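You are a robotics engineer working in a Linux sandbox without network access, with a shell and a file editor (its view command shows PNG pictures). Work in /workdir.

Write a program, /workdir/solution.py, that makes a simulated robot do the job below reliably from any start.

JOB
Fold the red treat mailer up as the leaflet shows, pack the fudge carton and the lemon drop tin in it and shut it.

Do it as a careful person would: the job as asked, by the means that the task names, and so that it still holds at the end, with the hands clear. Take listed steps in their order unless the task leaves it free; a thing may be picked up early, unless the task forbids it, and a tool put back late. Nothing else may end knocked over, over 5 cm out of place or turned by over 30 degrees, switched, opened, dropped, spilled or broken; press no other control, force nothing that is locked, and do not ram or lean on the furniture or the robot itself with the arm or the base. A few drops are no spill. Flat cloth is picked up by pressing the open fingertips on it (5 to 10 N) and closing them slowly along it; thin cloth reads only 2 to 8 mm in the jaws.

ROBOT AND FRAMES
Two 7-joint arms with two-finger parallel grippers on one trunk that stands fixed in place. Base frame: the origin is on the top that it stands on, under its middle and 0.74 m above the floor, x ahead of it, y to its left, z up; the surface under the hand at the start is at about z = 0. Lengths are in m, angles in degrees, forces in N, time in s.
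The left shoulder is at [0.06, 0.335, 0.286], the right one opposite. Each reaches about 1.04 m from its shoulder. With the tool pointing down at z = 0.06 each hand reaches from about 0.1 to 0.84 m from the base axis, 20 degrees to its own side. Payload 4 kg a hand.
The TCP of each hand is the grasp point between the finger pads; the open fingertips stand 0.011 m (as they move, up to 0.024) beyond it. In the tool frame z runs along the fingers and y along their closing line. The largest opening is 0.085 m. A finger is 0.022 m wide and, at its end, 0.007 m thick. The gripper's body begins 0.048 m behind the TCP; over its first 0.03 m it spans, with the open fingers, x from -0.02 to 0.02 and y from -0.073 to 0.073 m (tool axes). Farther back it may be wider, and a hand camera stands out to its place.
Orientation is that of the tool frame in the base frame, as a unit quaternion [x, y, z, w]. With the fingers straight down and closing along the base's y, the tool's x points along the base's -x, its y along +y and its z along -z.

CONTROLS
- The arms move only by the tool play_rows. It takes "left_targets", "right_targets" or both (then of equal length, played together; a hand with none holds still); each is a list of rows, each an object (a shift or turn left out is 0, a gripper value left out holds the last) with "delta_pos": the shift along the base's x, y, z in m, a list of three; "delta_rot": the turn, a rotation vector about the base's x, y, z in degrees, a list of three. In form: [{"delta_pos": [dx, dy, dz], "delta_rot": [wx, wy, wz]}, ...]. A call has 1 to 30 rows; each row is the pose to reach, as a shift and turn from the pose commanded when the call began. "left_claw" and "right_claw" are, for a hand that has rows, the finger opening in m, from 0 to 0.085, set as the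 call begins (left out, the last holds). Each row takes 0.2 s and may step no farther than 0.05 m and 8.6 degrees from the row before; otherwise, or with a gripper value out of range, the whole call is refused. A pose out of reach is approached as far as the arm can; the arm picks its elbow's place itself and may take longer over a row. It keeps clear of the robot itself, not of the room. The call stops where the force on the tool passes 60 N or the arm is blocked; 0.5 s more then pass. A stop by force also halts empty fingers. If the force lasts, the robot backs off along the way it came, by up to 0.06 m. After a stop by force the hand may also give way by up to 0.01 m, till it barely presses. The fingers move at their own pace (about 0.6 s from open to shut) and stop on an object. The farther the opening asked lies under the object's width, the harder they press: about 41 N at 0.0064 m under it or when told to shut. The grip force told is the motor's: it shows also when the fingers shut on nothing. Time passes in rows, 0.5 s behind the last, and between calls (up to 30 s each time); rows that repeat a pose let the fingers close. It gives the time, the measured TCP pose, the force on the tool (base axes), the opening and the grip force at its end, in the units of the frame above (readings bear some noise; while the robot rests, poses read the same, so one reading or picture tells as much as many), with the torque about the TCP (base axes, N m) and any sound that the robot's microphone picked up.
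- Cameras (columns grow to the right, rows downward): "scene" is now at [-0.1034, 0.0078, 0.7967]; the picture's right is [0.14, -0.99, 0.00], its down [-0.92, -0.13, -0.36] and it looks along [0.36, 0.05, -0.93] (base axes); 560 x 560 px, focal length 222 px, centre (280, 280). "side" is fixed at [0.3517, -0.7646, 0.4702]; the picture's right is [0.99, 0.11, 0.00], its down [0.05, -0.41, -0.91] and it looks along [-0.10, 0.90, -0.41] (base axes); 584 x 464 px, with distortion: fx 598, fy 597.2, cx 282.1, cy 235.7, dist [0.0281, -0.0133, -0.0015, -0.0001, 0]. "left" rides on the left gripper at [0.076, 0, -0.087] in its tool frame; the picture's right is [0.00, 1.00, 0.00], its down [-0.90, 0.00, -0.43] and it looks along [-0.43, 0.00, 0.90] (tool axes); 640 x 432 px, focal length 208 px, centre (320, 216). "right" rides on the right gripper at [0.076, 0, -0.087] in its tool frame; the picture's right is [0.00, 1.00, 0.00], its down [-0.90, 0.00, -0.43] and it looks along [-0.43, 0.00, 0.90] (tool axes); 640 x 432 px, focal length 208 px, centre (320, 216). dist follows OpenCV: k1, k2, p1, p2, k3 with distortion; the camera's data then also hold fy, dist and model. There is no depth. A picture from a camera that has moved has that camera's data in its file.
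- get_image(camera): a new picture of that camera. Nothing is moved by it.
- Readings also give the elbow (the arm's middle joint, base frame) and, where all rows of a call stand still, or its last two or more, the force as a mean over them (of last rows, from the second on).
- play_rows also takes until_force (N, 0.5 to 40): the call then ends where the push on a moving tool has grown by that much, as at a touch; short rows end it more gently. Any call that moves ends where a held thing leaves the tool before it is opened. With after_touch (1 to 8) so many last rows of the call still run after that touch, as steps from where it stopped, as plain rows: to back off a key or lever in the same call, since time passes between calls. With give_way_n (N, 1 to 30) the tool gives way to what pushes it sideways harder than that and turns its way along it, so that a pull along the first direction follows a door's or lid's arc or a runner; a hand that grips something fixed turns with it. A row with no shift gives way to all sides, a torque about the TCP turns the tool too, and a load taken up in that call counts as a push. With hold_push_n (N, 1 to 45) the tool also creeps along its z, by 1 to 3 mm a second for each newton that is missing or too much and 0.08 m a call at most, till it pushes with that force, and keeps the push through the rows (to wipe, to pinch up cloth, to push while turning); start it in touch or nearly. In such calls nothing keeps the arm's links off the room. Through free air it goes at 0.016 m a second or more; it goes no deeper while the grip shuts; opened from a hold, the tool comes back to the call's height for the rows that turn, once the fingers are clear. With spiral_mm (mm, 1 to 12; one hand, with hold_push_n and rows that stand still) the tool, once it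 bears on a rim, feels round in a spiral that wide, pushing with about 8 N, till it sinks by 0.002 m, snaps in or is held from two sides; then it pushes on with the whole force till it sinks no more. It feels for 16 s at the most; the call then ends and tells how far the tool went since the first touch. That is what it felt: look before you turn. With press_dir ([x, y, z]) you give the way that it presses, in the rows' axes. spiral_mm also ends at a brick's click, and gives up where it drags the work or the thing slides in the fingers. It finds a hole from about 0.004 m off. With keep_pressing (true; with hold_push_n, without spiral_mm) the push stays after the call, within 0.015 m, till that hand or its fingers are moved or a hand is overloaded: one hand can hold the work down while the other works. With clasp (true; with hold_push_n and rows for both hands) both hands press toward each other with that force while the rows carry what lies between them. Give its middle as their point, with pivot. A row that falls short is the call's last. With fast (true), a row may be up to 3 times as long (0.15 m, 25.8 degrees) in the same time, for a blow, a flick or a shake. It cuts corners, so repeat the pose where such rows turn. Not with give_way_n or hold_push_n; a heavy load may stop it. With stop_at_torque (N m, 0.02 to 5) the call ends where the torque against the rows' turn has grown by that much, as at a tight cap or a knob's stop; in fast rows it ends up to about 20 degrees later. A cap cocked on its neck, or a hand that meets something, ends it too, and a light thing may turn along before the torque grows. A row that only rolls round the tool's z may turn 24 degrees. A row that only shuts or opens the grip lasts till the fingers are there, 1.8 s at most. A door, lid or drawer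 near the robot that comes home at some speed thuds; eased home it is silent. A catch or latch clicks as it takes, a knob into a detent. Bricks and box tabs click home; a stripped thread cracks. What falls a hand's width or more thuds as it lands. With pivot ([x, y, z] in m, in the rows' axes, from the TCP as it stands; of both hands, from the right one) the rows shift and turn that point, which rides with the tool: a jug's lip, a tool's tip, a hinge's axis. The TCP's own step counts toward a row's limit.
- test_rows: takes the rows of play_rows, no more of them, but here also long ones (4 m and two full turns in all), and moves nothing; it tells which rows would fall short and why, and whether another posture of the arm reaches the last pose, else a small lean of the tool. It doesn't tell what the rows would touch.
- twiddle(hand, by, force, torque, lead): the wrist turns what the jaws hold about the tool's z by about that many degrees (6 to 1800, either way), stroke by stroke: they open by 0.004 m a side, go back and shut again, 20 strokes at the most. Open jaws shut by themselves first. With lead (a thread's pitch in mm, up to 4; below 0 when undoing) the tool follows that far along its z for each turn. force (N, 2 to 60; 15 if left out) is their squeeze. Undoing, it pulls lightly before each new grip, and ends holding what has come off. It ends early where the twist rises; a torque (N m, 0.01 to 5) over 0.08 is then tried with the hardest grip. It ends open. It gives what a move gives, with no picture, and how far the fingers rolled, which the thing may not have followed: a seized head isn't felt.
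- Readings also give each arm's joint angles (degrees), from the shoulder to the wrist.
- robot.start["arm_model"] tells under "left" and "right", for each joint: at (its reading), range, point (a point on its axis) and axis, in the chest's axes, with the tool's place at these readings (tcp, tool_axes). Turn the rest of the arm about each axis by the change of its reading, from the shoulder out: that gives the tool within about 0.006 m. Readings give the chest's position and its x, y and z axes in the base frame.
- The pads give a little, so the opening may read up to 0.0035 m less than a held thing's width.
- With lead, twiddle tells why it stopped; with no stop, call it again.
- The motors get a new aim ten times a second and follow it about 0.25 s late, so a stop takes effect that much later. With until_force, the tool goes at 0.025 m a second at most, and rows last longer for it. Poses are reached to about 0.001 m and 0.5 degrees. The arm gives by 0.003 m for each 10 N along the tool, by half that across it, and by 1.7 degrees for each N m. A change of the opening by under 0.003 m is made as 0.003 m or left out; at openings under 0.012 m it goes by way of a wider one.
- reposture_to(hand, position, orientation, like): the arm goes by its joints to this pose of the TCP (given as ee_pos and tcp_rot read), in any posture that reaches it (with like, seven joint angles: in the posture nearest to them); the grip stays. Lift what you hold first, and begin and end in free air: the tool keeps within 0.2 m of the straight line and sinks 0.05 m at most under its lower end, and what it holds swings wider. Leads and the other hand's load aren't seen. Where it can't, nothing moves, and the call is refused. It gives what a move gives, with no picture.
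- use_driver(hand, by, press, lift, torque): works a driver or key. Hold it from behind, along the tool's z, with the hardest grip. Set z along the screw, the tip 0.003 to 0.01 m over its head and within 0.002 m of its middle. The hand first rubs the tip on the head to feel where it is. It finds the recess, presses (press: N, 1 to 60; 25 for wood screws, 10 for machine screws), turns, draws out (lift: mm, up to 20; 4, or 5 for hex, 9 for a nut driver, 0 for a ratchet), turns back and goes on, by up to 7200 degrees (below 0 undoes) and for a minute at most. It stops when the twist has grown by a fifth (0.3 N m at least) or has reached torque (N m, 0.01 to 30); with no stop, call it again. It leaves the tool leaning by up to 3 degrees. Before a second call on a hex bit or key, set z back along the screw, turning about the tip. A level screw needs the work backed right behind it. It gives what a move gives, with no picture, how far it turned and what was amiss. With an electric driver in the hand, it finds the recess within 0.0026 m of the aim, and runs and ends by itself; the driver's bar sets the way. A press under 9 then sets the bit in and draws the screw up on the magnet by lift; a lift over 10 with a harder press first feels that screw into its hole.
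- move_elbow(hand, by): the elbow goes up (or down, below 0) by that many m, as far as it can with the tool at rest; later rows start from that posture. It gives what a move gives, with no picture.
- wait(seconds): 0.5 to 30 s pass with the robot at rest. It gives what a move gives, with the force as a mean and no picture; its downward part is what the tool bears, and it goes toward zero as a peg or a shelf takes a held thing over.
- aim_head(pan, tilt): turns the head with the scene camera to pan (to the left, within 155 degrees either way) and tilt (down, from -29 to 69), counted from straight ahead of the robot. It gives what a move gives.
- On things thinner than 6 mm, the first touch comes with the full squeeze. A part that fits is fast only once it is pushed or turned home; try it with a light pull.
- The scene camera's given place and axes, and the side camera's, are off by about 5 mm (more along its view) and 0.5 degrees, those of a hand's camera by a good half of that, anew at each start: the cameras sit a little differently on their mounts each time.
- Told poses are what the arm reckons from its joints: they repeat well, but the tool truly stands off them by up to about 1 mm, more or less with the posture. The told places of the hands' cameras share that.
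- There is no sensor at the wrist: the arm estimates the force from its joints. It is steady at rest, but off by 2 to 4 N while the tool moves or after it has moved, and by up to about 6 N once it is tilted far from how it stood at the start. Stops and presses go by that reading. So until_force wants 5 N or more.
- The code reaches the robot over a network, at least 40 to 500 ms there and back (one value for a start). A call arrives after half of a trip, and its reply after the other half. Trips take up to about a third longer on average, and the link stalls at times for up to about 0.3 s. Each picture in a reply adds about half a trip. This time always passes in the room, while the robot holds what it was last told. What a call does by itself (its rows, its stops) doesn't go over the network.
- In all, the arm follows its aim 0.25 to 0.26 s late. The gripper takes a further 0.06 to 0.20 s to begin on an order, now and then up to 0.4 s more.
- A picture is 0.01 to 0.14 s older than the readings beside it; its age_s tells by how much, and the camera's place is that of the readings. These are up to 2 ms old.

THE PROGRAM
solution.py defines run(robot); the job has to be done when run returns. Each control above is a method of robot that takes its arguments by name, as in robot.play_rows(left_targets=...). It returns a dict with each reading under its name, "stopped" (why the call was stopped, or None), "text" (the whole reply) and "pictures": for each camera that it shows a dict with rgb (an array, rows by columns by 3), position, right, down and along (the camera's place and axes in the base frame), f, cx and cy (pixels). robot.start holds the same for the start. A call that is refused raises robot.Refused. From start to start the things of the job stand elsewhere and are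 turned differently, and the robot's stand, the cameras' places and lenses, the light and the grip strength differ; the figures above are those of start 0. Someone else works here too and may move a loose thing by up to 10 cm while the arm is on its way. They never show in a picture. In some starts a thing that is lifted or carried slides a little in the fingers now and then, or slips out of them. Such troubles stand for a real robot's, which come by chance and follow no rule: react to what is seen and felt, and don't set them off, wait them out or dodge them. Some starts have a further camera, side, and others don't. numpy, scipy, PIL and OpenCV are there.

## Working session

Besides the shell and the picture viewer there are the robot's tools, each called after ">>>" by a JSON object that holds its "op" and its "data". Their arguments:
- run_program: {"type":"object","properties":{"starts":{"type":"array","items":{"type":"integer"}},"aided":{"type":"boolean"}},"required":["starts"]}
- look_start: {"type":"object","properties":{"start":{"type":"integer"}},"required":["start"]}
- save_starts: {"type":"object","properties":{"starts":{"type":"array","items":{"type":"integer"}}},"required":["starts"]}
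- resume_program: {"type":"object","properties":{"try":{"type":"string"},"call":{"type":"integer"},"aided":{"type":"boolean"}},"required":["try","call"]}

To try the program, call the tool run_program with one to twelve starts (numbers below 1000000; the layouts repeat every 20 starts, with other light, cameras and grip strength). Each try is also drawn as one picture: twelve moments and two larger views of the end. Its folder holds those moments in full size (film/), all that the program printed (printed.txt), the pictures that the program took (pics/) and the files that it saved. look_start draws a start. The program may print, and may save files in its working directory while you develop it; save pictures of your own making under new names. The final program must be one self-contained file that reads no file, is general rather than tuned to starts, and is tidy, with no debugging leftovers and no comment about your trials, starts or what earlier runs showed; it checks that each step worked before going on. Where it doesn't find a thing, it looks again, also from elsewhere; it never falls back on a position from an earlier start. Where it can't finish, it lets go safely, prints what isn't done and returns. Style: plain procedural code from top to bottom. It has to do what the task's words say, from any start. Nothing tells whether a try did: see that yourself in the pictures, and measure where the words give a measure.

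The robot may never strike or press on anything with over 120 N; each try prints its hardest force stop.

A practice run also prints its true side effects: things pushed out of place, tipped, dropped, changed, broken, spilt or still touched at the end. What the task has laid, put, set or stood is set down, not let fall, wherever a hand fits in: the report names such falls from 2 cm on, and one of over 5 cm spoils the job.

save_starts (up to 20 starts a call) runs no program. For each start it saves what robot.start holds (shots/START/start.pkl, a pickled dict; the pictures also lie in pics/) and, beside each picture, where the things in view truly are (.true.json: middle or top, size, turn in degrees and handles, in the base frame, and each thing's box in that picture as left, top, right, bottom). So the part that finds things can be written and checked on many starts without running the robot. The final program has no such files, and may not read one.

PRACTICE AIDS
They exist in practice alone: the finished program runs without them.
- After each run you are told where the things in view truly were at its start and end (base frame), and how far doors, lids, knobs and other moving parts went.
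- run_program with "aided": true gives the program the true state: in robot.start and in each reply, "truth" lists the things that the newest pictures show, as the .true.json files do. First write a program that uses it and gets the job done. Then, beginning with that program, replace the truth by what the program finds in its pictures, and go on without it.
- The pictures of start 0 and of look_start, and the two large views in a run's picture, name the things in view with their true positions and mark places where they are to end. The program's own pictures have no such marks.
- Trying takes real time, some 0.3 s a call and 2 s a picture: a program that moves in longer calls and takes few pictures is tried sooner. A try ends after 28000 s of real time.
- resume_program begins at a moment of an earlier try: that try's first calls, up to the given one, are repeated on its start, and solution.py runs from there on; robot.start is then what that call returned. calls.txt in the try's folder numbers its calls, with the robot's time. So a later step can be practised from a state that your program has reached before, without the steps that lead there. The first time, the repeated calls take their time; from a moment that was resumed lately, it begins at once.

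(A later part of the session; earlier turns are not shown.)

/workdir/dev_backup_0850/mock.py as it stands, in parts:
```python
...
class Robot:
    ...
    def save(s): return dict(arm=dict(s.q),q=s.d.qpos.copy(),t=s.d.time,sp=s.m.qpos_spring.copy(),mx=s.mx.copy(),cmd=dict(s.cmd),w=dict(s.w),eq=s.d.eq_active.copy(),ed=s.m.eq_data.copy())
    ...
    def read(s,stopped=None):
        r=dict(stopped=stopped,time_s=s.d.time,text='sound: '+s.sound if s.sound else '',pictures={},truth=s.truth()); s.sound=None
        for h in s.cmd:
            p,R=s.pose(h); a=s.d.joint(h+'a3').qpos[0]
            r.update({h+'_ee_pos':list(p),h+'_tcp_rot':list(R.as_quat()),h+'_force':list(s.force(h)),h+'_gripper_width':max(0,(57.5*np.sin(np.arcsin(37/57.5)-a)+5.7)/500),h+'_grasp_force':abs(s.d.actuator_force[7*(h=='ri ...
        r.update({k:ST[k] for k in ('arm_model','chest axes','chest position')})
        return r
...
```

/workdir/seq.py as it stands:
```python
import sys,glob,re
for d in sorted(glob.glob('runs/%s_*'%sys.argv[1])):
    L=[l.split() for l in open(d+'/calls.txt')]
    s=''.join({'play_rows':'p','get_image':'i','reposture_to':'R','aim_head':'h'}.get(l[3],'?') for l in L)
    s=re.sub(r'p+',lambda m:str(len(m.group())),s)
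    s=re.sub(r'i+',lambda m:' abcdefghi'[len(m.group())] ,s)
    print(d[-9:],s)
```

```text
truly, at the end (base frame, m): red treat mailer middle [0.394, -0.016, 0.002], turned 180.0 degrees; fudge carton middle [0.422, -0.031, 0.012], turned -2.0 degrees; red treat mailer inside top [0.394, -0.02, 0.003], turned 180.0 degrees; lemon drop tin middle [0.342, -0.012, 0.012], turned 61.0 degrees; red treat mailer right wall top middle [0.304, -0.015, 0.059], turned to 91.7 degrees (shut 90.0, open 0.0); red treat mailer back wall middle [0.394, -0.066, 0.031], turned to 91.2 degrees (shut 90.0, open 0.0); red treat mailer lid middle [0.394, -0.016, 0.057], turned to 91.5 degrees (shut 90.0, open 0.0); red treat mailer right back ear middle [0.304, -0.043, 0.029], turned to 89.4 degrees (shut 90.0, open 0.0); red treat mailer right lid wing middle [0.312, -0.016, 0.036], turned to 88.9 degrees (shut 90.0, open 0.0); red treat mailer front wall middle [0.395, 0.036, 0.03], turned to 89.3 degrees (shut 90.0, open 0.0); red treat mailer tuck flap middle [0.395, 0.033, 0.029], turned to 88.1 degrees (shut 90.0, open 0.0); red treat mailer right inner wall middle [0.308, -0.015, 0.031], turned to 87.6 degrees (shut 90.0, open 0.0); red treat mailer right outer wall middle [0.301, -0.015, 0.031], turned to 89.5 degrees (shut 90.0, open 0.0); red treat mailer right front ear middle [0.304, 0.014, 0.029], turned to 89.4 degrees (shut 90.0, open 0.0); red treat mailer left wall top middle [0.484, -0.016, 0.059], turned to 92.9 degrees (shut 90.0, open 0.0); red treat mailer left back ear middle [0.484, -0.045, 0.029], turned to 89.5 degrees (shut 90.0, open 0.0)
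truly, parts that move: red treat mailer lid turns from 90 (shut) to 0 (open) degrees: -0 at the start, -19.1 to 91.5 on the way, 91.5 at the end; red treat mailer left lid wing turns from 90 (shut) to 0 (open) degrees: 0 at the start, 0 to 154.7 on the way, 88.9 at the end; red treat mailer tuck flap turns from 90 (shut) to 0 (open) degrees: -0 at the start, -1.5 to 116.5 on the way, 88.1 at the end; red treat mailer back wall turns from 90 (shut) to 0 (open) degrees: -0 at the start, -0 to 141 on the way, 91.2 at the end; red treat mailer left back ear turns from 90 (shut) to 0 (open) degrees: 0 at the start, -10.3 to 146.8 on the way, 89.5 at the end; red treat mailer right lid wing turns from 90 (shut) to 0 (open) degrees: 0 at the start, -0.7 to 156.9 on the way, 88.9 at the end; red treat mailer left outer wall turns from 90 (shut) to 0 (open) degrees: -0 at the start, -0 to 90.5 on the way, 89.5 at the end; red treat mailer right back ear turns from 90 (shut) to 0 (open) degrees: 0 at the start, -10.3 to 147.8 on the way, 89.4 at the end
The mailer is folded, packed and shut.

start 1919: the program ran to its end; ended at 627 s after 400 calls; force stops 0; side effects: none; picture: runs/102_start1919/film.png
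truly, at the start (base frame, m): red treat mailer middle [0.181, 0.139, 0.002], turned -87.0 degrees; fudge carton middle [0.377, -0.255, 0.009], turned -32.0 degrees; red treat mailer inside top [0.185, 0.139, 0.003], turned -87.0 degrees; lemon drop tin middle [0.5, 0.014, 0.009], turned -55.0 degrees; mailer leaflet middle [0.684, 0.238, 0.133], turned -93.0 degrees; red treat mailer tuck flap middle [0.415, 0.153, 0.002], turned to -0.0 degrees (shut 90.0, open 0.0); red treat mailer left lid wing middle [0.334, 0.251, 0.002], turned to 0.0 degrees (shut 90.0, open 0.0); red treat mailer lid middle [0.34, 0.148, 0.002], turned to -0.0 degrees (shut 90.0, open 0.0); red treat mailer right lid wing middle [0.346, 0.045, 0.002], turned to 0.0 degrees (shut 90.0, open 0.0); red treat mailer left back ear middle [0.253, 0.256, 0.002], turned to 0.0 degrees (shut 90.0, open 0.0); red treat mailer right back ear middle [0.266, 0.031, 0.002], turned to 0.0 degrees (shut 90.0, open 0.0); red treat mailer back wall middle [0.261, 0.144, 0.002], turned to -0.0 degrees (shut 90.0, open 0.0); red treat mailer right inner wall middle [0.192, -0.047, 0.002], turned to -0.0 degrees (shut 90.0, open 0.0); red treat mailer right wall top middle [0.19, -0.015, 0.002], turned to -0.0 degrees (shut 90.0, open 0.0); red treat mailer right outer wall middle [0.188, 0.017, 0.002], turned to -0.0 degrees (shut 90.0, open 0.0)
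truly, at the end (base frame, m): red treat mailer middle [0.393, -0.011, 0.002], turned -179.0 degrees; fudge carton middle [0.42, -0.028, 0.012], turned 0.0 degrees; red treat mailer inside top [0.393, -0.015, 0.003], turned -179.0 degrees; lemon drop tin middle [0.344, -0.013, 0.012], turned -93.0 degrees; red treat mailer right wall top middle [0.303, -0.012, 0.059], turned to 91.4 degrees (shut 90.0, open 0.0); red treat mailer back wall middle [0.394, -0.062, 0.031], turned to 91.2 degrees (shut 90.0, open 0.0); red treat mailer lid middle [0.393, -0.011, 0.057], turned to 91.5 degrees (shut 90.0, open 0.0); red treat mailer right back ear middle [0.303, -0.04, 0.029], turned to 89.4 degrees (shut 90.0, open 0.0); red treat mailer front wall middle [0.393, 0.041, 0.03], turned to 89.3 degrees (shut 90.0, open 0.0); red treat mailer right lid wing middle [0.312, -0.013, 0.036], turned to 91.5 degrees (shut 90.0, open 0.0); red treat mailer tuck flap middle [0.393, 0.038, 0.029], turned to 88.1 degrees (shut 90.0, open 0.0); red treat mailer right front ear middle [0.303, 0.018, 0.029], turned to 89.4 degrees (shut 90.0, open 0.0); red treat mailer right inner wall middle [0.307, -0.012, 0.031], turned to 87.9 degrees (shut 90.0, open 0.0); red treat mailer right outer wall middle [0.3, -0.012, 0.031], turned to 89.5 degrees (shut 90.0, open 0.0); red treat mailer left wall top middle [0.483, -0.01, 0.059], turned to 91.7 degrees (shut 90.0, open 0.0); red treat mailer left back ear middle [0.484, -0.039, 0.029], turned to 89.5 degrees (shut 90.0, open 0.0)
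truly, parts that move: red treat mailer tuck flap turns from 90 (shut) to 0 (open) degrees: -0 at the start, -3.4 to 118.9 on the way, 88.1 at the end; red treat mailer left lid wing turns from 90 (shut) to 0 (open) degrees: 0 at the start, -0.1 to 160.9 on the way, 90.7 at the end; red treat mailer lid turns from 90 (shut) to 0 (open) degrees: -0 at the start, -17.9 to 91.5 on the way, 91.5 at the end; red treat mailer right lid wing turns from 90 (shut) to 0 (open) degrees: 0 at the start, -0.7 to 161.9 on the way, 91.5 at the end; red treat mailer left back ear turns from 90 (shut) to 0 (open) degrees: 0 at the start, -9.6 to 149.4 on the way, 89.5 at the end; red treat mailer right back ear turns from 90 (shut) to 0 (open) degrees: 0 at the start, -9.6 to 150.5 on the way, 89.4 at the end; red treat mailer back wall turns from 90 (shut) to 0 (open) degrees: -0 at the start, -0 to 140.7 on the way, 91.2 at the end; red treat mailer right inner wall turns from 90 (shut) to 0 (open) degrees: -0 at the start, -0 to 109.7 on the way, 87.9 at the end
The mailer is folded, packed and shut.
```

```bash
cd /workdir; python3 seq.py 102 | sed 's/hRRb1c1c//'; python3 - <<'EOF'
import glob
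from PIL import Image,ImageDraw
W=Image.new('RGB',(6*260,2*260))
for i,d in enumerate(sorted(glob.glob('/workdir/runs/102_*'))):
    f=sorted(glob.glob(d+'/pics/*_left.png'))[-1]
    im=Image.open(f).convert('RGB').crop((270,0,570,300)).resize((260,260))
    ImageDraw.Draw(im).text((2,2),d[-4:],fill='blue'); W.paste(im,(i%6*260,i//6*260))
W.save('/workdir/v.png')
EOF
```

```text
start1443 1a7c1a7f1c3cRR1c14a2c12a1R12d5a1R1Rc4cR1c8e5R1c1c8h6c3c4c3c3c6f7c3c4c3c3c6f29c24c5c2a7d1c2a8d2a7d1c2a8d2c5a10c5a2c3c17c
start1704 1a6c1a7f1c3cRR1c14a2c12a1R12d5a1R1Rc4cR1c8e5R1c1c8h6c3c6f7c3c6f31c25c5c2a7d1c2a8d2a8d2c5a9c5a2c3c17c
start1722 1a7c1a7f1c3cRR1c14a2c12a1R12d5a1R1Rc4cR1c8e5R1c1c8h6c3c6f7c3c6f30c24c5c2a8d2a9d3c5a9c5a2c3c17c
start1743 1a7c1a7f1c3cRR1c14a2c12a1R12d5a1R1Rc4cR1c8e5R1c1c8h6c3c6f7c3c6f29c25c5c2a8d2a8d2c6a9c5a2c3c16c
start1768 1a7c1a7f1c2c1c3cRR1c14a2c12a1R12d5a1R1Rc4cR1c8e5R1c1c8h6c3c6f7c3c6f29c26c5c2a8d3a9d2c5a9c5a2c3c17c
start1789 1a1a1a7c1a7f1c3cRR1c14a2c12a1R12d5a1R1Rc4cR1c8e5R1c1c8h6c3c6f7c3c6f31c27c5c2a8d2a9d2c5a9c5a2c3c17c
start1811 1a7c1a7f1c3c1c2cRR1c13a3c12a1R12d5a1R1Rc4cR1c8e5R1c1c8h6c3c6f7c3c6f29c25c5c2a8d2a8d7d2c5a9c5a2c3c16c
start1832 1a7c1a7f1c2cRR1c14a2c12a1R12d5a1R1Rc4cR1c8e5R1c1c8h6c3c6f7c3c6f22c29c24c5c2a8d2a9d3c5a9c5a2c3c17c
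start1855 1a1a7c1a7f1c3c1c2cRR1c13a2c12a2R12d5a1R1Rc4cR1c8e5R1c1c8h6c3c6f7c3c6f30c23c24c5c2a8d2a8d2c5a9c5a2c3c17c
start1876 1a7f1c2c1c2cRR1c14a2c12a1R12d5a1R1Rc4cR1c8e5R1c1c8h6c3c6f7c3c6f31c25c5c2a8d2a8d3c5a9c5a2c3c16c
start1897 1a6c1a7c1a7f1c3cRR1c13a3c12a1R12d5a1R1Rc4cR1c8e5R1c1c8h6c3c6f7c3c6f29c25c5c2a7d1c2a8d2a10d2c5a9c5a2c3c17c
start1919 1a7c2a7f1c3cRR1c14a2c12a1R12d5a1R1Rc4cR1c8e5R1c1c8h6c3c6f7c3c6f29c24c5c2a8d7d2a9d2c5a9c5a2c3c17c
```

View /workdir/v.png

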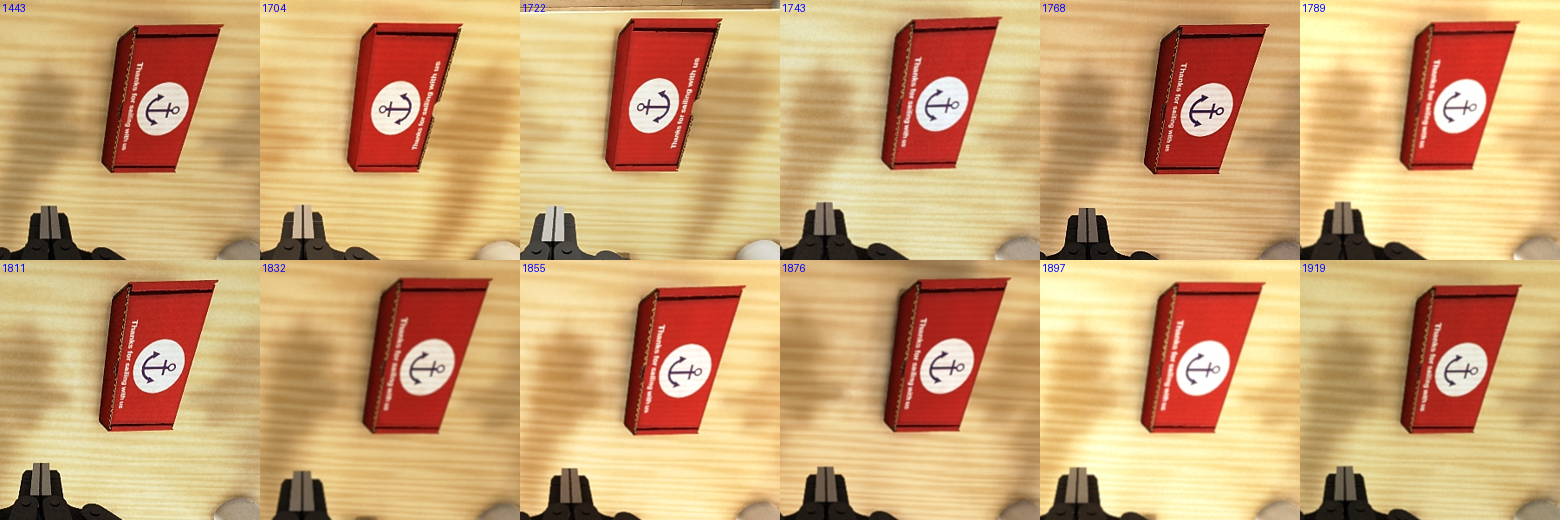

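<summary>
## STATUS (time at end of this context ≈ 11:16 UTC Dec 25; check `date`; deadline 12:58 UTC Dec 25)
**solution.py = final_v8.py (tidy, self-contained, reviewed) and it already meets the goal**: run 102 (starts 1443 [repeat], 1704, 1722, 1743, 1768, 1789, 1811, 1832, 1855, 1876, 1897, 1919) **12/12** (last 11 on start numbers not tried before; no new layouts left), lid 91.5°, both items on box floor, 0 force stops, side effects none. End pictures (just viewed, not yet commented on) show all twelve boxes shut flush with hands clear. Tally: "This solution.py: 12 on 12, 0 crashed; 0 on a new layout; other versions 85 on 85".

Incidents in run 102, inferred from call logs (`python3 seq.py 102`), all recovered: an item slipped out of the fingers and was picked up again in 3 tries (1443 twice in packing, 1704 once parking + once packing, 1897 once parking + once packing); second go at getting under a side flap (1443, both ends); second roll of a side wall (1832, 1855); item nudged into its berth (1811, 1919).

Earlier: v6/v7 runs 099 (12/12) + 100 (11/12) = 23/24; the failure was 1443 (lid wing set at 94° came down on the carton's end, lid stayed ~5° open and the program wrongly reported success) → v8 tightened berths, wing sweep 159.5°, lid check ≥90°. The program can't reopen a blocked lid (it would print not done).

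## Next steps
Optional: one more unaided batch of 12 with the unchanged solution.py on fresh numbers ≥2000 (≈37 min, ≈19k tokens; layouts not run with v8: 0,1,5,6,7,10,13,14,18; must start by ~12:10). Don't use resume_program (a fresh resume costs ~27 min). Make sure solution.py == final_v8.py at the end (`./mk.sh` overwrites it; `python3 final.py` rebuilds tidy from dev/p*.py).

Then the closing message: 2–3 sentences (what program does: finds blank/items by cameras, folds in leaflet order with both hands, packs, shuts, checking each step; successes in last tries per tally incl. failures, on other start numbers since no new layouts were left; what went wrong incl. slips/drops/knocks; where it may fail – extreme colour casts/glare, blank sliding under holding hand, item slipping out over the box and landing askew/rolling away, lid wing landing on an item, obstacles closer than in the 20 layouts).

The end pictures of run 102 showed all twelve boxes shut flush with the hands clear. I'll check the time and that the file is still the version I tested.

```bash
cd /workdir && cmp solution.py final_v8.py && echo same && wc -l solution.py && python3 -c "import ast;ast.parse(open('solution.py').read());print('parses')" && grep -n "open(\|truth\|pickle\|imwrite\|\.save(" solution.py | head
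```

```text
same
1493 solution.py
parses
```

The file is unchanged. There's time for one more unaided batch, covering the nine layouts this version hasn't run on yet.

>>> {"op": "run_program", "data": {"starts": [2000,2021,2045,2066,2087,2110,2133,2154,2178,2183,2204,2237]}}

```text
start 2000: the program ran to its end; ended at 628 s after 388 calls; force stops 0; side effects: none; picture: runs/103_start2000/film.png
truly, at the start (base frame, m): red treat mailer middle [0.297, 0.115, 0.002], turned -28.0 degrees; fudge carton middle [0.249, -0.233, 0.009], turned -180.0 degrees; red treat mailer inside top [0.299, 0.119, 0.003], turned -28.0 degrees; lemon drop tin middle [0.233, -0.081, 0.009], turned 96.0 degrees; mailer leaflet middle [0.681, 0.2, 0.133], turned -91.0 degrees; red treat mailer right lid wing middle [0.463, 0.209, 0.002], turned to 0.0 degrees (shut 90.0, open 0.0); red treat mailer tuck flap middle [0.406, 0.323, 0.002], turned to -0.0 degrees (shut 90.0, open 0.0); red treat mailer lid middle [0.371, 0.256, 0.002], turned to -0.0 degrees (shut 90.0, open 0.0); red treat mailer right back ear middle [0.433, 0.133, 0.002], turned to 0.0 degrees (shut 90.0, open 0.0); red treat mailer back wall middle [0.335, 0.187, 0.002], turned to -0.0 degrees (shut 90.0, open 0.0); red treat mailer right inner wall middle [0.462, 0.029, 0.002], turned to -0.0 degrees (shut 90.0, open 0.0); red treat mailer right front ear middle [0.36, -0.007, 0.002], turned to -0.0 degrees (shut 90.0, open 0.0); red treat mailer left lid wing middle [0.28, 0.305, 0.002], turned to 0.0 degrees (shut 90.0, open 0.0); red treat mailer right wall top middle [0.434, 0.043, 0.002], turned to -0.0 degrees (shut 90.0, open 0.0); red treat mailer right outer wall middle [0.405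, 0.058, 0.002], turned to -0.0 degrees (shut 90.0, open 0.0); red treat mailer left back ear middle [0.234, 0.238, 0.002], turned to 0.0 degrees (shut 90.0, open 0.0)
truly, at the end (base frame, m): red treat mailer middle [0.394, -0.015, 0.002], turned 179.0 degrees; fudge carton middle [0.421, -0.036, 0.012], turned 177.0 degrees; red treat mailer inside top [0.394, -0.019, 0.003], turned 179.0 degrees; lemon drop tin middle [0.347, -0.017, 0.012], turned 42.0 degrees; red treat mailer right wall top middle [0.304, -0.014, 0.06], turned to 90.2 degrees (shut 90.0, open 0.0); red treat mailer back wall middle [0.394, -0.066, 0.031], turned to 91.2 degrees (shut 90.0, open 0.0); red treat mailer lid middle [0.394, -0.016, 0.057], turned to 91.5 degrees (shut 90.0, open 0.0); red treat mailer right back ear middle [0.304, -0.043, 0.029], turned to 89.4 degrees (shut 90.0, open 0.0); red treat mailer right lid wing middle [0.313, -0.015, 0.036], turned to 90.2 degrees (shut 90.0, open 0.0); red treat mailer front wall middle [0.395, 0.036, 0.03], turned to 89.3 degrees (shut 90.0, open 0.0); red treat mailer tuck flap middle [0.395, 0.033, 0.029], turned to 88.0 degrees (shut 90.0, open 0.0); red treat mailer right inner wall middle [0.308, -0.014, 0.031], turned to 89.0 degrees (shut 90.0, open 0.0); red treat mailer right front ear middle [0.305, 0.015, 0.029], turned to 89.4 degrees (shut 90.0, open 0.0); red treat mailer right outer wall middle [0.301, -0.014, 0.031], turned to 89.5 degrees (shut 90.0, open 0.0); red treat mailer left wall top middle [0.485, -0.017, 0.06], turned to 90.5 degrees (shut 90.0, open 0.0); red treat mailer left back ear middle [0.484, -0.045, 0.029], turned to 89.4 degrees (shut 90.0, open 0.0)
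truly, parts that move: red treat mailer right lid wing turns from 90 (shut) to 0 (open) degrees: 0 at the start, -0.5 to 159.8 on the way, 90.2 at the end; red treat mailer tuck flap turns from 90 (shut) to 0 (open) degrees: -0 at the start, -2.7 to 115.8 on the way, 88 at the end; red treat mailer lid turns from 90 (shut) to 0 (open) degrees: -0 at the start, -17.4 to 91.5 on the way, 91.5 at the end; red treat mailer right back ear turns from 90 (shut) to 0 (open) degrees: 0 at the start, -9 to 147.3 on the way, 89.4 at the end; red treat mailer back wall turns from 90 (shut) to 0 (open) degrees: -0 at the start, -0 to 140.5 on the way, 91.2 at the end; red treat mailer right inner wall turns from 90 (shut) to 0 (open) degrees: -0 at the start, -0 to 110.2 on the way, 89 at the end; red treat mailer right front ear turns from 90 (shut) to 0 (open) degrees: -0 at the start, -27.3 to 160.3 on the way, 89.4 at the end; red treat mailer left lid wing turns from 90 (shut) to 0 (open) degrees: 0 at the start, 0 to 155.2 on the way, 88.9 at the end
The mailer is folded, packed and shut.

start 2021: the program ran to its end; ended at 640 s after 391 calls; force stops 0; side effects: none; picture: runs/103_start2021/film.png
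truly, at the start (base frame, m): red treat mailer middle [0.201, -0.024, 0.002], turned -136.0 degrees; fudge carton middle [0.197, -0.305, 0.009], turned -114.0 degrees; red treat mailer inside top [0.204, -0.027, 0.003], turned -136.0 degrees; lemon drop tin middle [0.383, -0.338, 0.009], turned -173.0 degrees; red treat mailer left back ear middle [0.337, -0.003, 0.002], turned to 0.0 degrees (shut 90.0, open 0.0); red treat mailer left lid wing middle [0.387, -0.068, 0.002], turned to 0.0 degrees (shut 90.0, open 0.0); red treat mailer left outer wall middle [0.29, 0.061, 0.002], turned to -0.0 degrees (shut 90.0, open 0.0); red treat mailer left wall top middle [0.313, 0.083, 0.002], turned to -0.0 degrees (shut 90.0, open 0.0); red treat mailer left inner wall middle [0.335, 0.105, 0.002], turned to -0.0 degrees (shut 90.0, open 0.0); red treat mailer back wall middle [0.257, -0.082, 0.002], turned to -0.0 degrees (shut 90.0, open 0.0); red treat mailer lid middle [0.312, -0.139, 0.002], turned to -0.0 degrees (shut 90.0, open 0.0); mailer leaflet middle [0.623, -0.082, 0.133], turned -84.0 degrees; red treat mailer tuck flap middle [0.364, -0.193, 0.002], turned to -0.0 degrees (shut 90.0, open 0.0); red treat mailer left front ear middle [0.227, 0.111, 0.002], turned to -0.0 degrees (shut 90.0, open 0.0); red treat mailer front wall middle [0.146, 0.033, 0.002], turned to 0.0 degrees (shut 90.0, open 0.0); red treat mailer right lid wing middle [0.238, -0.211, 0.002], turned to 0.0 degrees (shut 90.0, open 0.0)
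truly, at the end (base frame, m): red treat mailer middle [0.395, -0.014, 0.002], turned 180.0 degrees; fudge carton middle [0.422, -0.032, 0.012], turned 179.0 degrees; red treat mailer inside top [0.395, -0.018, 0.003], turned 180.0 degrees; lemon drop tin middle [0.341, -0.014, 0.012], turned -171.0 degrees; red treat mailer right wall top middle [0.305, -0.013, 0.06], turned to 83.7 degrees (shut 90.0, open 0.0); red treat mailer back wall middle [0.394, -0.065, 0.031], turned to 91.2 degrees (shut 90.0, open 0.0); red treat mailer lid middle [0.395, -0.014, 0.057], turned to 91.5 degrees (shut 90.0, open 0.0); red treat mailer right back ear middle [0.304, -0.041, 0.029], turned to 89.5 degrees (shut 90.0, open 0.0); red treat mailer right lid wing middle [0.312, -0.014, 0.036], turned to 89.0 degrees (shut 90.0, open 0.0); red treat mailer front wall middle [0.395, 0.038, 0.03], turned to 89.3 degrees (shut 90.0, open 0.0); red treat mailer tuck flap middle [0.395, 0.035, 0.029], turned to 88.0 degrees (shut 90.0, open 0.0); red treat mailer right inner wall middle [0.308, -0.013, 0.032], turned to 95.5 degrees (shut 90.0, open 0.0); red treat mailer right outer wall middle [0.301, -0.013, 0.031], turned to 89.5 degrees (shut 90.0, open 0.0); red treat mailer left wall top middle [0.485, -0.014, 0.059], turned to 91.5 degrees (shut 90.0, open 0.0); red treat mailer left back ear middle [0.485, -0.043, 0.029], turned to 89.4 degrees (shut 90.0, open 0.0); red treat mailer left lid wing middle [0.477, -0.015, 0.036], turned to 88.9 degrees (shut 90.0, open 0.0)
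truly, parts that move: red treat mailer left back ear turns from 90 (shut) to 0 (open) degrees: 0 at the start, -7.7 to 148.1 on the way, 89.4 at the end; red treat mailer left lid wing turns from 90 (shut) to 0 (open) degrees: 0 at the start, 0 to 155.7 on the way, 88.9 at the end; red treat mailer left outer wall turns from 90 (shut) to 0 (open) degrees: -0 at the start, -0 to 90.4 on the way, 89.5 at the end; red treat mailer left wall top turns from 90 (shut) to 0 (open) degrees: -0 at the start, -0 to 99.1 on the way, 91.5 at the end; red treat mailer left inner wall turns from 90 (shut) to 0 (open) degrees: -0 at the start, -0 to 110.6 on the way, 87.8 at the end; red treat mailer back wall turns from 90 (shut) to 0 (open) degrees: -0 at the start, -0 to 139.9 on the way, 91.2 at the end; red treat mailer lid turns from 90 (shut) to 0 (open) degrees: -0 at the start, -17.6 to 91.5 on the way, 91.5 at the end; red treat mailer tuck flap turns from 90 (shut) to 0 (open) degrees: -0 at the start, -0.9 to 115.6 on the way, 88 at the end
The mailer is folded, packed and shut.

start 2045: the program ran to its end; ended at 545 s after 309 calls; force stops 0; side effects: none; picture: runs/103_start2045/film.png
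truly, at the start (base frame, m): red treat mailer middle [0.249, 0.139, 0.002], turned -96.0 degrees; fudge carton middle [0.251, -0.114, 0.009], turned -162.0 degrees; red treat mailer inside top [0.253, 0.138, 0.003], turned -96.0 degrees; lemon drop tin middle [0.362, -0.204, 0.009], turned 10.0 degrees; red treat mailer left lid wing middle [0.418, 0.225, 0.002], turned to 0.0 degrees (shut 90.0, open 0.0); mailer leaflet middle [0.699, 0.212, 0.133], turned -91.0 degrees; red treat mailer tuck flap middle [0.482, 0.115, 0.002], turned to -0.0 degrees (shut 90.0, open 0.0); red treat mailer left back ear middle [0.339, 0.243, 0.002], turned to 0.0 degrees (shut 90.0, open 0.0); red treat mailer lid middle [0.407, 0.123, 0.002], turned to -0.0 degrees (shut 90.0, open 0.0); red treat mailer back wall middle [0.329, 0.131, 0.002], turned to -0.0 degrees (shut 90.0, open 0.0); red treat mailer left outer wall middle [0.261, 0.261, 0.002], turned to -0.0 degrees (shut 90.0, open 0.0); red treat mailer left wall top middle [0.264, 0.293, 0.002], turned to -0.0 degrees (shut 90.0, open 0.0); red treat mailer left inner wall middle [0.268, 0.324, 0.002], turned to -0.0 degrees (shut 90.0, open 0.0); red treat mailer right lid wing middle [0.397, 0.02, 0.002], turned to 0.0 degrees (shut 90.0, open 0.0); red treat mailer right back ear middle [0.316, 0.019, 0.002], turned to 0.0 degrees (shut 90.0, open 0.0); red treat mailer right inner wall middle [0.23, -0.046, 0.002], turned to -0.0 degrees (shut 90.0, open 0.0)
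truly, at the end (base frame, m): red treat mailer middle [0.415, -0.031, 0.002], turned 90.0 degrees; fudge carton middle [0.439, -0.32, 0.009], turned -180.0 degrees; red treat mailer inside top [0.411, -0.031, 0.003], turned 90.0 degrees; lemon drop tin middle [0.335, -0.32, 0.009], turned -9.0 degrees; red treat mailer left lid wing middle [0.362, -0.134, 0.11], turned to 0.2 degrees (shut 90.0, open 0.0); red treat mailer tuck flap middle [0.375, -0.031, 0.181], turned to 29.6 degrees (shut 90.0, open 0.0); red treat mailer right lid wing middle [0.362, 0.073, 0.11], turned to -0.0 degrees (shut 90.0, open 0.0); red treat mailer left inner wall middle [0.415, -0.14, 0.072], turned to 29.7 degrees (shut 90.0, open 0.0); red treat mailer lid middle [0.362, -0.031, 0.109], turned to 1.2 degrees (shut 90.0, open 0.0); red treat mailer left wall top middle [0.414, -0.161, 0.049], turned to 56.0 degrees (shut 90.0, open 0.0); red treat mailer right wall top middle [0.415, 0.06, 0.061], turned to 69.9 degrees (shut 90.0, open 0.0); red treat mailer left back ear middle [0.385, -0.122, 0.03], turned to 85.0 degrees (shut 90.0, open 0.0); red treat mailer left outer wall middle [0.415, -0.143, 0.024], turned to 49.4 degrees (shut 90.0, open 0.0); red treat mailer left front ear middle [0.445, -0.121, 0.03], turned to 89.2 degrees (shut 90.0, open 0.0); red treat mailer right outer wall middle [0.415, 0.063, 0.031], turned to 89.7 degrees (shut 90.0, open 0.0); red treat mailer right inner wall middle [0.415, 0.055, 0.034], turned to 107.5 degrees (shut 90.0, open 0.0)
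truly, parts that move: red treat mailer left lid wing turns from 90 (shut) to 0 (open) degrees: 0 at the start, 0 to 0.7 on the way, 0.2 at the end; red treat mailer tuck flap turns from 90 (shut) to 0 (open) degrees: -0 at the start, -0.8 to 105.9 on the way, 29.6 at the end; red treat mailer left back ear turns from 90 (shut) to 0 (open) degrees: 0 at the start, -8.5 to 146 on the way, 85 at the end; red treat mailer lid turns from 90 (shut) to 0 (open) degrees: -0 at the start, -0 to 7.5 on the way, 1.2 at the end; red treat mailer back wall turns from 90 (shut) to 0 (open) degrees: -0 at the start, -0 to 140.2 on the way, 88.8 at the end; red treat mailer left outer wall turns from 90 (shut) to 0 (open) degrees: -0 at the start, -0 to 90.5 on the way, 49.4 at the end; red treat mailer left wall top turns from 90 (shut) to 0 (open) degrees: -0 at the start, -0 to 98.5 on the way, 56 at the end; red treat mailer left inner wall turns from 90 (shut) to 0 (open) degrees: -0 at the start, -0 to 55.9 on the way, 29.7 at the end
Stopped because the tab of a side wall does not click home. Not done: folding the mailer up, packing the carton and the tin, shutting the lid.

start 2066: the program ran to its end; ended at 618 s after 392 calls; force stops 0; side effects: none; picture: runs/103_start2066/film.png
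truly, at the start (base frame, m): red treat mailer middle [0.32, 0.131, 0.002], turned 101.0 degrees; fudge carton middle [0.194, -0.201, 0.009], turned -158.0 degrees; red treat mailer inside top [0.316, 0.13, 0.003], turned 101.0 degrees; lemon drop tin middle [0.412, -0.16, 0.009], turned 172.0 degrees; mailer leaflet middle [0.637, 0.252, 0.133], turned -74.0 degrees; red treat mailer right front ear middle [0.376, 0.257, 0.002], turned to -0.0 degrees (shut 90.0, open 0.0); red treat mailer front wall middle [0.399, 0.147, 0.002], turned to 0.0 degrees (shut 90.0, open 0.0); red treat mailer left inner wall middle [0.357, -0.052, 0.002], turned to -0.0 degrees (shut 90.0, open 0.0); red treat mailer right outer wall middle [0.296, 0.251, 0.002], turned to -0.0 degrees (shut 90.0, open 0.0); red treat mailer right wall top middle [0.29, 0.283, 0.002], turned to -0.0 degrees (shut 90.0, open 0.0); red treat mailer left wall top middle [0.351, -0.021, 0.002], turned to -0.0 degrees (shut 90.0, open 0.0); red treat mailer right inner wall middle [0.284, 0.314, 0.002], turned to -0.0 degrees (shut 90.0, open 0.0); red treat mailer left outer wall middle [0.345, 0.011, 0.002], turned to -0.0 degrees (shut 90.0, open 0.0); red treat mailer left front ear middle [0.42, 0.036, 0.002], turned to -0.0 degrees (shut 90.0, open 0.0); red treat mailer left back ear middle [0.265, 0.005, 0.002], turned to 0.0 degrees (shut 90.0, open 0.0); red treat mailer right back ear middle [0.221, 0.226, 0.002], turned to 0.0 degrees (shut 90.0, open 0.0)
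truly, at the end (base frame, m): red treat mailer middle [0.396, -0.013, 0.002], turned 180.0 degrees; fudge carton middle [0.423, -0.033, 0.012], turned 178.0 degrees; red treat mailer inside top [0.396, -0.017, 0.003], turned 180.0 degrees; lemon drop tin middle [0.346, -0.012, 0.012], turned 148.0 degrees; red treat mailer right wall top middle [0.306, -0.013, 0.06], turned to 90.6 degrees (shut 90.0, open 0.0); red treat mailer back wall middle [0.396, -0.064, 0.031], turned to 91.2 degrees (shut 90.0, open 0.0); red treat mailer lid middle [0.396, -0.014, 0.057], turned to 91.5 degrees (shut 90.0, open 0.0); red treat mailer right back ear middle [0.306, -0.041, 0.029], turned to 89.4 degrees (shut 90.0, open 0.0); red treat mailer right lid wing middle [0.314, -0.014, 0.036], turned to 90.1 degrees (shut 90.0, open 0.0); red treat mailer front wall middle [0.396, 0.039, 0.03], turned to 89.3 degrees (shut 90.0, open 0.0); red treat mailer tuck flap middle [0.396, 0.036, 0.029], turned to 88.1 degrees (shut 90.0, open 0.0); red treat mailer right inner wall middle [0.31, -0.013, 0.031], turned to 88.7 degrees (shut 90.0, open 0.0); red treat mailer right front ear middle [0.306, 0.016, 0.029], turned to 89.4 degrees (shut 90.0, open 0.0); red treat mailer right outer wall middle [0.303, -0.013, 0.031], turned to 89.5 degrees (shut 90.0, open 0.0); red treat mailer left wall top middle [0.486, -0.013, 0.06], turned to 90.7 degrees (shut 90.0, open 0.0); red treat mailer left back ear middle [0.486, -0.042, 0.029], turned to 89.4 degrees (shut 90.0, open 0.0)
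truly, parts that move: red treat mailer right front ear turns from 90 (shut) to 0 (open) degrees: -0 at the start, -27.9 to 162.8 on the way, 89.4 at the end; red treat mailer front wall turns from 90 (shut) to 0 (open) degrees: 0 at the start, 0 to 146.6 on the way, 89.3 at the end; red treat mailer left inner wall turns from 90 (shut) to 0 (open) degrees: -0 at the start, -0 to 111 on the way, 88.6 at the end; red treat mailer right outer wall turns from 90 (shut) to 0 (open) degrees: -0 at the start, -0.1 to 90.5 on the way, 89.5 at the end; red treat mailer right wall top turns from 90 (shut) to 0 (open) degrees: -0 at the start, -1 to 98.8 on the way, 90.6 at the end; red treat mailer left wall top turns from 90 (shut) to 0 (open) degrees: -0 at the start, -0 to 99 on the way, 90.7 at the end; red treat mailer right inner wall turns from 90 (shut) to 0 (open) degrees: -0 at the start, -0 to 110.2 on the way, 88.7 at the end; red treat mailer left outer wall turns from 90 (shut) to 0 (open) degrees: -0 at the start, -0 to 90.5 on the way, 89.5 at the end
The mailer is folded, packed and shut.

start 2087: the program ran to its end; ended at 618 s after 389 calls; force stops 0; side effects: none; picture: runs/103_start2087/film.png
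truly, at the start (base frame, m): red treat mailer middle [0.375, 0.115, 0.002], turned 40.0 degrees; fudge carton middle [0.456, -0.075, 0.009], turned 88.0 degrees; red treat mailer inside top [0.372, 0.118, 0.003], turned 40.0 degrees; lemon drop tin middle [0.208, -0.129, 0.009], turned -114.0 degrees; red treat mailer right back ear middle [0.41, 0.248, 0.002], turned to 0.0 degrees (shut 90.0, open 0.0); red treat mailer right inner wall middle [0.517, 0.236, 0.002], turned to -0.0 degrees (shut 90.0, open 0.0); red treat mailer right wall top middle [0.493, 0.215, 0.002], turned to -0.0 degrees (shut 90.0, open 0.0); red treat mailer right outer wall middle [0.468, 0.194, 0.002], turned to -0.0 degrees (shut 90.0, open 0.0); mailer leaflet middle [0.669, 0.186, 0.133], turned -95.0 degrees; red treat mailer right lid wing middle [0.35, 0.304, 0.002], turned to 0.0 degrees (shut 90.0, open 0.0); red treat mailer right front ear middle [0.512, 0.128, 0.002], turned to -0.0 degrees (shut 90.0, open 0.0); red treat mailer back wall middle [0.323, 0.177, 0.002], turned to -0.0 degrees (shut 90.0, open 0.0); red treat mailer lid middle [0.272, 0.237, 0.002], turned to -0.0 degrees (shut 90.0, open 0.0); red treat mailer front wall middle [0.427, 0.054, 0.002], turned to 0.0 degrees (shut 90.0, open 0.0); red treat mailer tuck flap middle [0.223, 0.294, 0.002], turned to -0.0 degrees (shut 90.0, open 0.0); red treat mailer left front ear middle [0.34, -0.018, 0.002], turned to -0.0 degrees (shut 90.0, open 0.0)
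truly, at the end (base frame, m): red treat mailer middle [0.395, -0.013, 0.002], turned -179.0 degrees; fudge carton middle [0.421, -0.026, 0.012], turned -1.0 degrees; red treat mailer inside top [0.395, -0.017, 0.003], turned -179.0 degrees; lemon drop tin middle [0.344, -0.015, 0.012], turned -170.0 degrees; red treat mailer right wall top middle [0.305, -0.015, 0.059], turned to 91.3 degrees (shut 90.0, open 0.0); red treat mailer back wall middle [0.395, -0.064, 0.031], turned to 91.2 degrees (shut 90.0, open 0.0); red treat mailer lid middle [0.395, -0.014, 0.057], turned to 91.5 degrees (shut 90.0, open 0.0); red treat mailer right back ear middle [0.305, -0.043, 0.029], turned to 89.4 degrees (shut 90.0, open 0.0); red treat mailer right lid wing middle [0.312, -0.016, 0.036], turned to 88.9 degrees (shut 90.0, open 0.0); red treat mailer front wall middle [0.394, 0.038, 0.03], turned to 89.3 degrees (shut 90.0, open 0.0); red treat mailer tuck flap middle [0.394, 0.035, 0.029], turned to 88.1 degrees (shut 90.0, open 0.0); red treat mailer right inner wall middle [0.308, -0.015, 0.031], turned to 88.0 degrees (shut 90.0, open 0.0); red treat mailer right front ear middle [0.304, 0.015, 0.029], turned to 89.4 degrees (shut 90.0, open 0.0); red treat mailer right outer wall middle [0.301, -0.015, 0.031], turned to 89.5 degrees (shut 90.0, open 0.0); red treat mailer left wall top middle [0.485, -0.012, 0.059], turned to 91.5 degrees (shut 90.0, open 0.0); red treat mailer left back ear middle [0.485, -0.041, 0.029], turned to 89.4 degrees (shut 90.0, open 0.0)
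truly, parts that move: red treat mailer right back ear turns from 90 (shut) to 0 (open) degrees: 0 at the start, -8.8 to 145 on the way, 89.4 at the end; red treat mailer right inner wall turns from 90 (shut) to 0 (open) degrees: -0 at the start, -0 to 110.8 on the way, 88 at the end; red treat mailer right wall top turns from 90 (shut) to 0 (open) degrees: -0 at the start, -1 to 98.5 on the way, 91.3 at the end; red treat mailer right outer wall turns from 90 (shut) to 0 (open) degrees: -0 at the start, -0.2 to 90.5 on the way, 89.5 at the end; red treat mailer right lid wing turns from 90 (shut) to 0 (open) degrees: 0 at the start, -0.5 to 156.4 on the way, 88.9 at the end; red treat mailer right front ear turns from 90 (shut) to 0 (open) degrees: -0 at the start, -26 to 162.7 on the way, 89.4 at the end; red treat mailer back wall turns from 90 (shut) to 0 (open) degrees: -0 at the start, -0 to 140.4 on the way, 91.2 at the end; red treat mailer lid turns from 90 (shut) to 0 (open) degrees: -0 at the start, -18.2 to 91.5 on the way, 91.5 at the end
The mailer is folded, packed and shut.

start 2110: the program ran to its end; ended at 629 s after 394 calls; force stops 0; side effects: none; picture: runs/103_start2110/film.png
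truly, at the start (base frame, m): red treat mailer middle [0.386, 0.141, 0.002], turned 106.0 degrees; fudge carton middle [0.384, -0.13, 0.009], turned -89.0 degrees; red treat mailer inside top [0.382, 0.14, 0.003], turned 106.0 degrees; lemon drop tin middle [0.132, -0.115, 0.009], turned -180.0 degrees; red treat mailer right front ear middle [0.431, 0.271, 0.002], turned to -0.0 degrees (shut 90.0, open 0.0); red treat mailer right outer wall middle [0.352, 0.259, 0.002], turned to -0.0 degrees (shut 90.0, open 0.0); red treat mailer front wall middle [0.463, 0.163, 0.002], turned to 0.0 degrees (shut 90.0, open 0.0); red treat mailer right wall top middle [0.344, 0.29, 0.002], turned to -0.0 degrees (shut 90.0, open 0.0); mailer leaflet middle [0.638, 0.146, 0.133], turned -84.0 degrees; red treat mailer right inner wall middle [0.335, 0.32, 0.002], turned to -0.0 degrees (shut 90.0, open 0.0); red treat mailer left inner wall middle [0.438, -0.038, 0.002], turned to -0.0 degrees (shut 90.0, open 0.0); red treat mailer right back ear middle [0.279, 0.227, 0.002], turned to 0.0 degrees (shut 90.0, open 0.0); red treat mailer left wall top middle [0.429, -0.008, 0.002], turned to -0.0 degrees (shut 90.0, open 0.0); red treat mailer left outer wall middle [0.42, 0.023, 0.002], turned to -0.0 degrees (shut 90.0, open 0.0); red treat mailer back wall middle [0.309, 0.119, 0.002], turned to -0.0 degrees (shut 90.0, open 0.0); red treat mailer left front ear middle [0.493, 0.054, 0.002], turned to -0.0 degrees (shut 90.0, open 0.0)
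truly, at the end (base frame, m): red treat mailer middle [0.396, -0.013, 0.002], turned -179.0 degrees; fudge carton middle [0.424, -0.03, 0.012], turned 180.0 degrees; red treat mailer inside top [0.396, -0.017, 0.003], turned -179.0 degrees; lemon drop tin middle [0.344, -0.014, 0.012], turned 108.0 degrees; red treat mailer right wall top middle [0.306, -0.014, 0.059], turned to 91.1 degrees (shut 90.0, open 0.0); red treat mailer back wall middle [0.397, -0.064, 0.031], turned to 91.2 degrees (shut 90.0, open 0.0); red treat mailer lid middle [0.396, -0.013, 0.057], turned to 91.5 degrees (shut 90.0, open 0.0); red treat mailer right back ear middle [0.306, -0.042, 0.029], turned to 89.4 degrees (shut 90.0, open 0.0); red treat mailer right lid wing middle [0.314, -0.015, 0.036], turned to 88.9 degrees (shut 90.0, open 0.0); red treat mailer front wall middle [0.396, 0.039, 0.03], turned to 89.3 degrees (shut 90.0, open 0.0); red treat mailer tuck flap middle [0.396, 0.036, 0.029], turned to 88.0 degrees (shut 90.0, open 0.0); red treat mailer right inner wall middle [0.31, -0.014, 0.031], turned to 88.2 degrees (shut 90.0, open 0.0); red treat mailer right front ear middle [0.306, 0.016, 0.029], turned to 89.4 degrees (shut 90.0, open 0.0); red treat mailer right outer wall middle [0.303, -0.014, 0.031], turned to 89.5 degrees (shut 90.0, open 0.0); red treat mailer left wall top middle [0.486, -0.012, 0.059], turned to 92.2 degrees (shut 90.0, open 0.0); red treat mailer left back ear middle [0.486, -0.041, 0.029], turned to 89.5 degrees (shut 90.0, open 0.0)
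truly, parts that move: red treat mailer right front ear turns from 90 (shut) to 0 (open) degrees: -0 at the start, -27.9 to 161.1 on the way, 89.4 at the end; red treat mailer right outer wall turns from 90 (shut) to 0 (open) degrees: -0 at the start, -0.1 to 90.5 on the way, 89.5 at the end; red treat mailer front wall turns from 90 (shut) to 0 (open) degrees: 0 at the start, 0 to 146.6 on the way, 89.3 at the end; red treat mailer right wall top turns from 90 (shut) to 0 (open) degrees: -0 at the start, -1 to 98.9 on the way, 91.1 at the end; red treat mailer right inner wall turns from 90 (shut) to 0 (open) degrees: -0 at the start, -0 to 109.4 on the way, 88.2 at the end; red treat mailer left inner wall turns from 90 (shut) to 0 (open) degrees: -0 at the start, -0 to 109.8 on the way, 87.1 at the end; red treat mailer right back ear turns from 90 (shut) to 0 (open) degrees: 0 at the start, -7.8 to 145.4 on the way, 89.4 at the end; red treat mailer left wall top turns from 90 (shut) to 0 (open) degrees: -0 at the start, -0 to 99.1 on the way, 92.2 at the end
The mailer is folded, packed and shut.

start 2133: the program ran to its end; ended at 792 s after 388 calls; force stops 0; side effects: none; picture: runs/103_start2133/film.png
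truly, at the start (base frame, m): red treat mailer middle [0.36, -0.087, 0.002], turned -29.0 degrees; fudge carton middle [0.44, -0.376, 0.009], turned -93.0 degrees; red treat mailer inside top [0.362, -0.084, 0.003], turned -29.0 degrees; lemon drop tin middle [0.256, -0.338, 0.009], turned -63.0 degrees; mailer leaflet middle [0.694, -0.149, 0.133], turned -90.0 degrees; red treat mailer right back ear middle [0.497, -0.073, 0.002], turned to 0.0 degrees (shut 90.0, open 0.0); red treat mailer right lid wing middle [0.528, 0.002, 0.002], turned to 0.0 degrees (shut 90.0, open 0.0); red treat mailer right wall top middle [0.495, -0.163, 0.002], turned to -0.0 degrees (shut 90.0, open 0.0); red treat mailer right outer wall middle [0.467, -0.147, 0.002], turned to -0.0 degrees (shut 90.0, open 0.0); red treat mailer right inner wall middle [0.522, -0.178, 0.002], turned to -0.0 degrees (shut 90.0, open 0.0); red treat mailer back wall middle [0.399, -0.017, 0.002], turned to -0.0 degrees (shut 90.0, open 0.0); red treat mailer lid middle [0.438, 0.052, 0.002], turned to -0.0 degrees (shut 90.0, open 0.0); red treat mailer right front ear middle [0.419, -0.211, 0.002], turned to -0.0 degrees (shut 90.0, open 0.0); red treat mailer tuck flap middle [0.475, 0.118, 0.002], turned to -0.0 degrees (shut 90.0, open 0.0); red treat mailer front wall middle [0.321, -0.157, 0.002], turned to 0.0 degrees (shut 90.0, open 0.0); red treat mailer left lid wing middle [0.348, 0.103, 0.002], turned to 0.0 degrees (shut 90.0, open 0.0)
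truly, at the end (base frame, m): red treat mailer middle [0.392, -0.012, 0.002], turned -180.0 degrees; fudge carton middle [0.422, -0.034, 0.012], turned 180.0 degrees; red treat mailer inside top [0.392, -0.016, 0.003], turned -180.0 degrees; lemon drop tin middle [0.341, -0.013, 0.012], turned -62.0 degrees; red treat mailer right wall top middle [0.302, -0.012, 0.059], turned to 91.6 degrees (shut 90.0, open 0.0); red treat mailer back wall middle [0.393, -0.062, 0.031], turned to 91.2 degrees (shut 90.0, open 0.0); red treat mailer lid middle [0.392, -0.012, 0.057], turned to 91.5 degrees (shut 90.0, open 0.0); red treat mailer right back ear middle [0.302, -0.041, 0.029], turned to 89.4 degrees (shut 90.0, open 0.0); red treat mailer front wall middle [0.392, 0.04, 0.03], turned to 89.3 degrees (shut 90.0, open 0.0); red treat mailer right lid wing middle [0.311, -0.013, 0.036], turned to 91.0 degrees (shut 90.0, open 0.0); red treat mailer tuck flap middle [0.392, 0.037, 0.029], turned to 88.0 degrees (shut 90.0, open 0.0); red treat mailer right front ear middle [0.302, 0.017, 0.029], turned to 89.4 degrees (shut 90.0, open 0.0); red treat mailer right inner wall middle [0.306, -0.012, 0.031], turned to 87.6 degrees (shut 90.0, open 0.0); red treat mailer right outer wall middle [0.299, -0.012, 0.031], turned to 89.5 degrees (shut 90.0, open 0.0); red treat mailer left wall top middle [0.482, -0.011, 0.059], turned to 92.1 degrees (shut 90.0, open 0.0); red treat mailer left back ear middle [0.483, -0.039, 0.029], turned to 89.5 degrees (shut 90.0, open 0.0)
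truly, parts that move: red treat mailer right back ear turns from 90 (shut) to 0 (open) degrees: 0 at the start, -9.3 to 146.3 on the way, 89.4 at the end; red treat mailer right lid wing turns from 90 (shut) to 0 (open) degrees: 0 at the start, -0.9 to 159.9 on the way, 91 at the end; red treat mailer right wall top turns from 90 (shut) to 0 (open) degrees: -0 at the start, -1 to 98.9 on the way, 91.6 at the end; red treat mailer right outer wall turns from 90 (shut) to 0 (open) degrees: -0 at the start, -0.1 to 90.4 on the way, 89.5 at the end; red treat mailer right inner wall turns from 90 (shut) to 0 (open) degrees: -0 at the start, -0 to 99.3 on the way, 87.6 at the end; red treat mailer back wall turns from 90 (shut) to 0 (open) degrees: -0 at the start, -0 to 140.6 on the way, 91.2 at the end; red treat mailer lid turns from 90 (shut) to 0 (open) degrees: -0 at the start, -17.1 to 91.5 on the way, 91.5 at the end; red treat mailer right front ear turns from 90 (shut) to 0 (open) degrees: -0 at the start, -27.9 to 159.3 on the way, 89.4 at the end
The mailer is folded, packed and shut.

start 2154: the program ran to its end; ended at 666 s after 379 calls; force stops 0; side effects: none; picture: runs/103_start2154/film.png
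truly, at the start (base frame, m): red treat mailer middle [0.362, -0.13, 0.002], turned 122.0 degrees; fudge carton middle [0.378, -0.386, 0.009], turned -95.0 degrees; red treat mailer inside top [0.359, -0.132, 0.003], turned 122.0 degrees; lemon drop tin middle [0.223, -0.417, 0.009], turned 44.0 degrees; red treat mailer left inner wall middle [0.462, -0.288, 0.002], turned to -0.0 degrees (shut 90.0, open 0.0); red treat mailer front wall middle [0.43, -0.087, 0.002], turned to 0.0 degrees (shut 90.0, open 0.0); red treat mailer right front ear middle [0.369, 0.007, 0.002], turned to -0.0 degrees (shut 90.0, open 0.0); red treat mailer right outer wall middle [0.297, -0.027, 0.002], turned to -0.0 degrees (shut 90.0, open 0.0); red treat mailer left wall top middle [0.445, -0.261, 0.002], turned to -0.0 degrees (shut 90.0, open 0.0); red treat mailer left back ear middle [0.355, -0.267, 0.002], turned to 0.0 degrees (shut 90.0, open 0.0); red treat mailer right wall top middle [0.279, 0.001, 0.002], turned to -0.0 degrees (shut 90.0, open 0.0); red treat mailer back wall middle [0.294, -0.173, 0.002], turned to -0.0 degrees (shut 90.0, open 0.0); red treat mailer left lid wing middle [0.282, -0.303, 0.002], turned to 0.0 degrees (shut 90.0, open 0.0); red treat mailer right back ear middle [0.235, -0.077, 0.002], turned to 0.0 degrees (shut 90.0, open 0.0); red treat mailer right inner wall middle [0.262, 0.027, 0.002], turned to -0.0 degrees (shut 90.0, open 0.0); mailer leaflet middle [0.639, -0.118, 0.133], turned -92.0 degrees
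truly, at the end (base frame, m): red treat mailer middle [0.395, -0.015, 0.002], turned 179.0 degrees; fudge carton middle [0.422, -0.028, 0.012], turned 179.0 degrees; red treat mailer inside top [0.395, -0.019, 0.003], turned 179.0 degrees; lemon drop tin middle [0.342, -0.01, 0.012], turned 71.0 degrees; red treat mailer right wall top middle [0.305, -0.013, 0.059], turned to 91.7 degrees (shut 90.0, open 0.0); red treat mailer back wall middle [0.394, -0.066, 0.031], turned to 91.2 degrees (shut 90.0, open 0.0); red treat mailer lid middle [0.395, -0.015, 0.057], turned to 91.5 degrees (shut 90.0, open 0.0); red treat mailer front wall middle [0.396, 0.037, 0.03], turned to 89.3 degrees (shut 90.0, open 0.0); red treat mailer tuck flap middle [0.396, 0.034, 0.029], turned to 88.1 degrees (shut 90.0, open 0.0); red treat mailer right inner wall middle [0.308, -0.013, 0.031], turned to 87.6 degrees (shut 90.0, open 0.0); red treat mailer right front ear middle [0.305, 0.016, 0.029], turned to 89.4 degrees (shut 90.0, open 0.0); red treat mailer right outer wall middle [0.301, -0.013, 0.031], turned to 89.5 degrees (shut 90.0, open 0.0); red treat mailer left wall top middle [0.485, -0.016, 0.059], turned to 91.9 degrees (shut 90.0, open 0.0); red treat mailer left back ear middle [0.484, -0.045, 0.029], turned to 89.4 degrees (shut 90.0, open 0.0); red treat mailer left lid wing middle [0.477, -0.017, 0.036], turned to 88.9 degrees (shut 90.0, open 0.0); red treat mailer left inner wall middle [0.481, -0.016, 0.031], turned to 87.4 degrees (shut 90.0, open 0.0)
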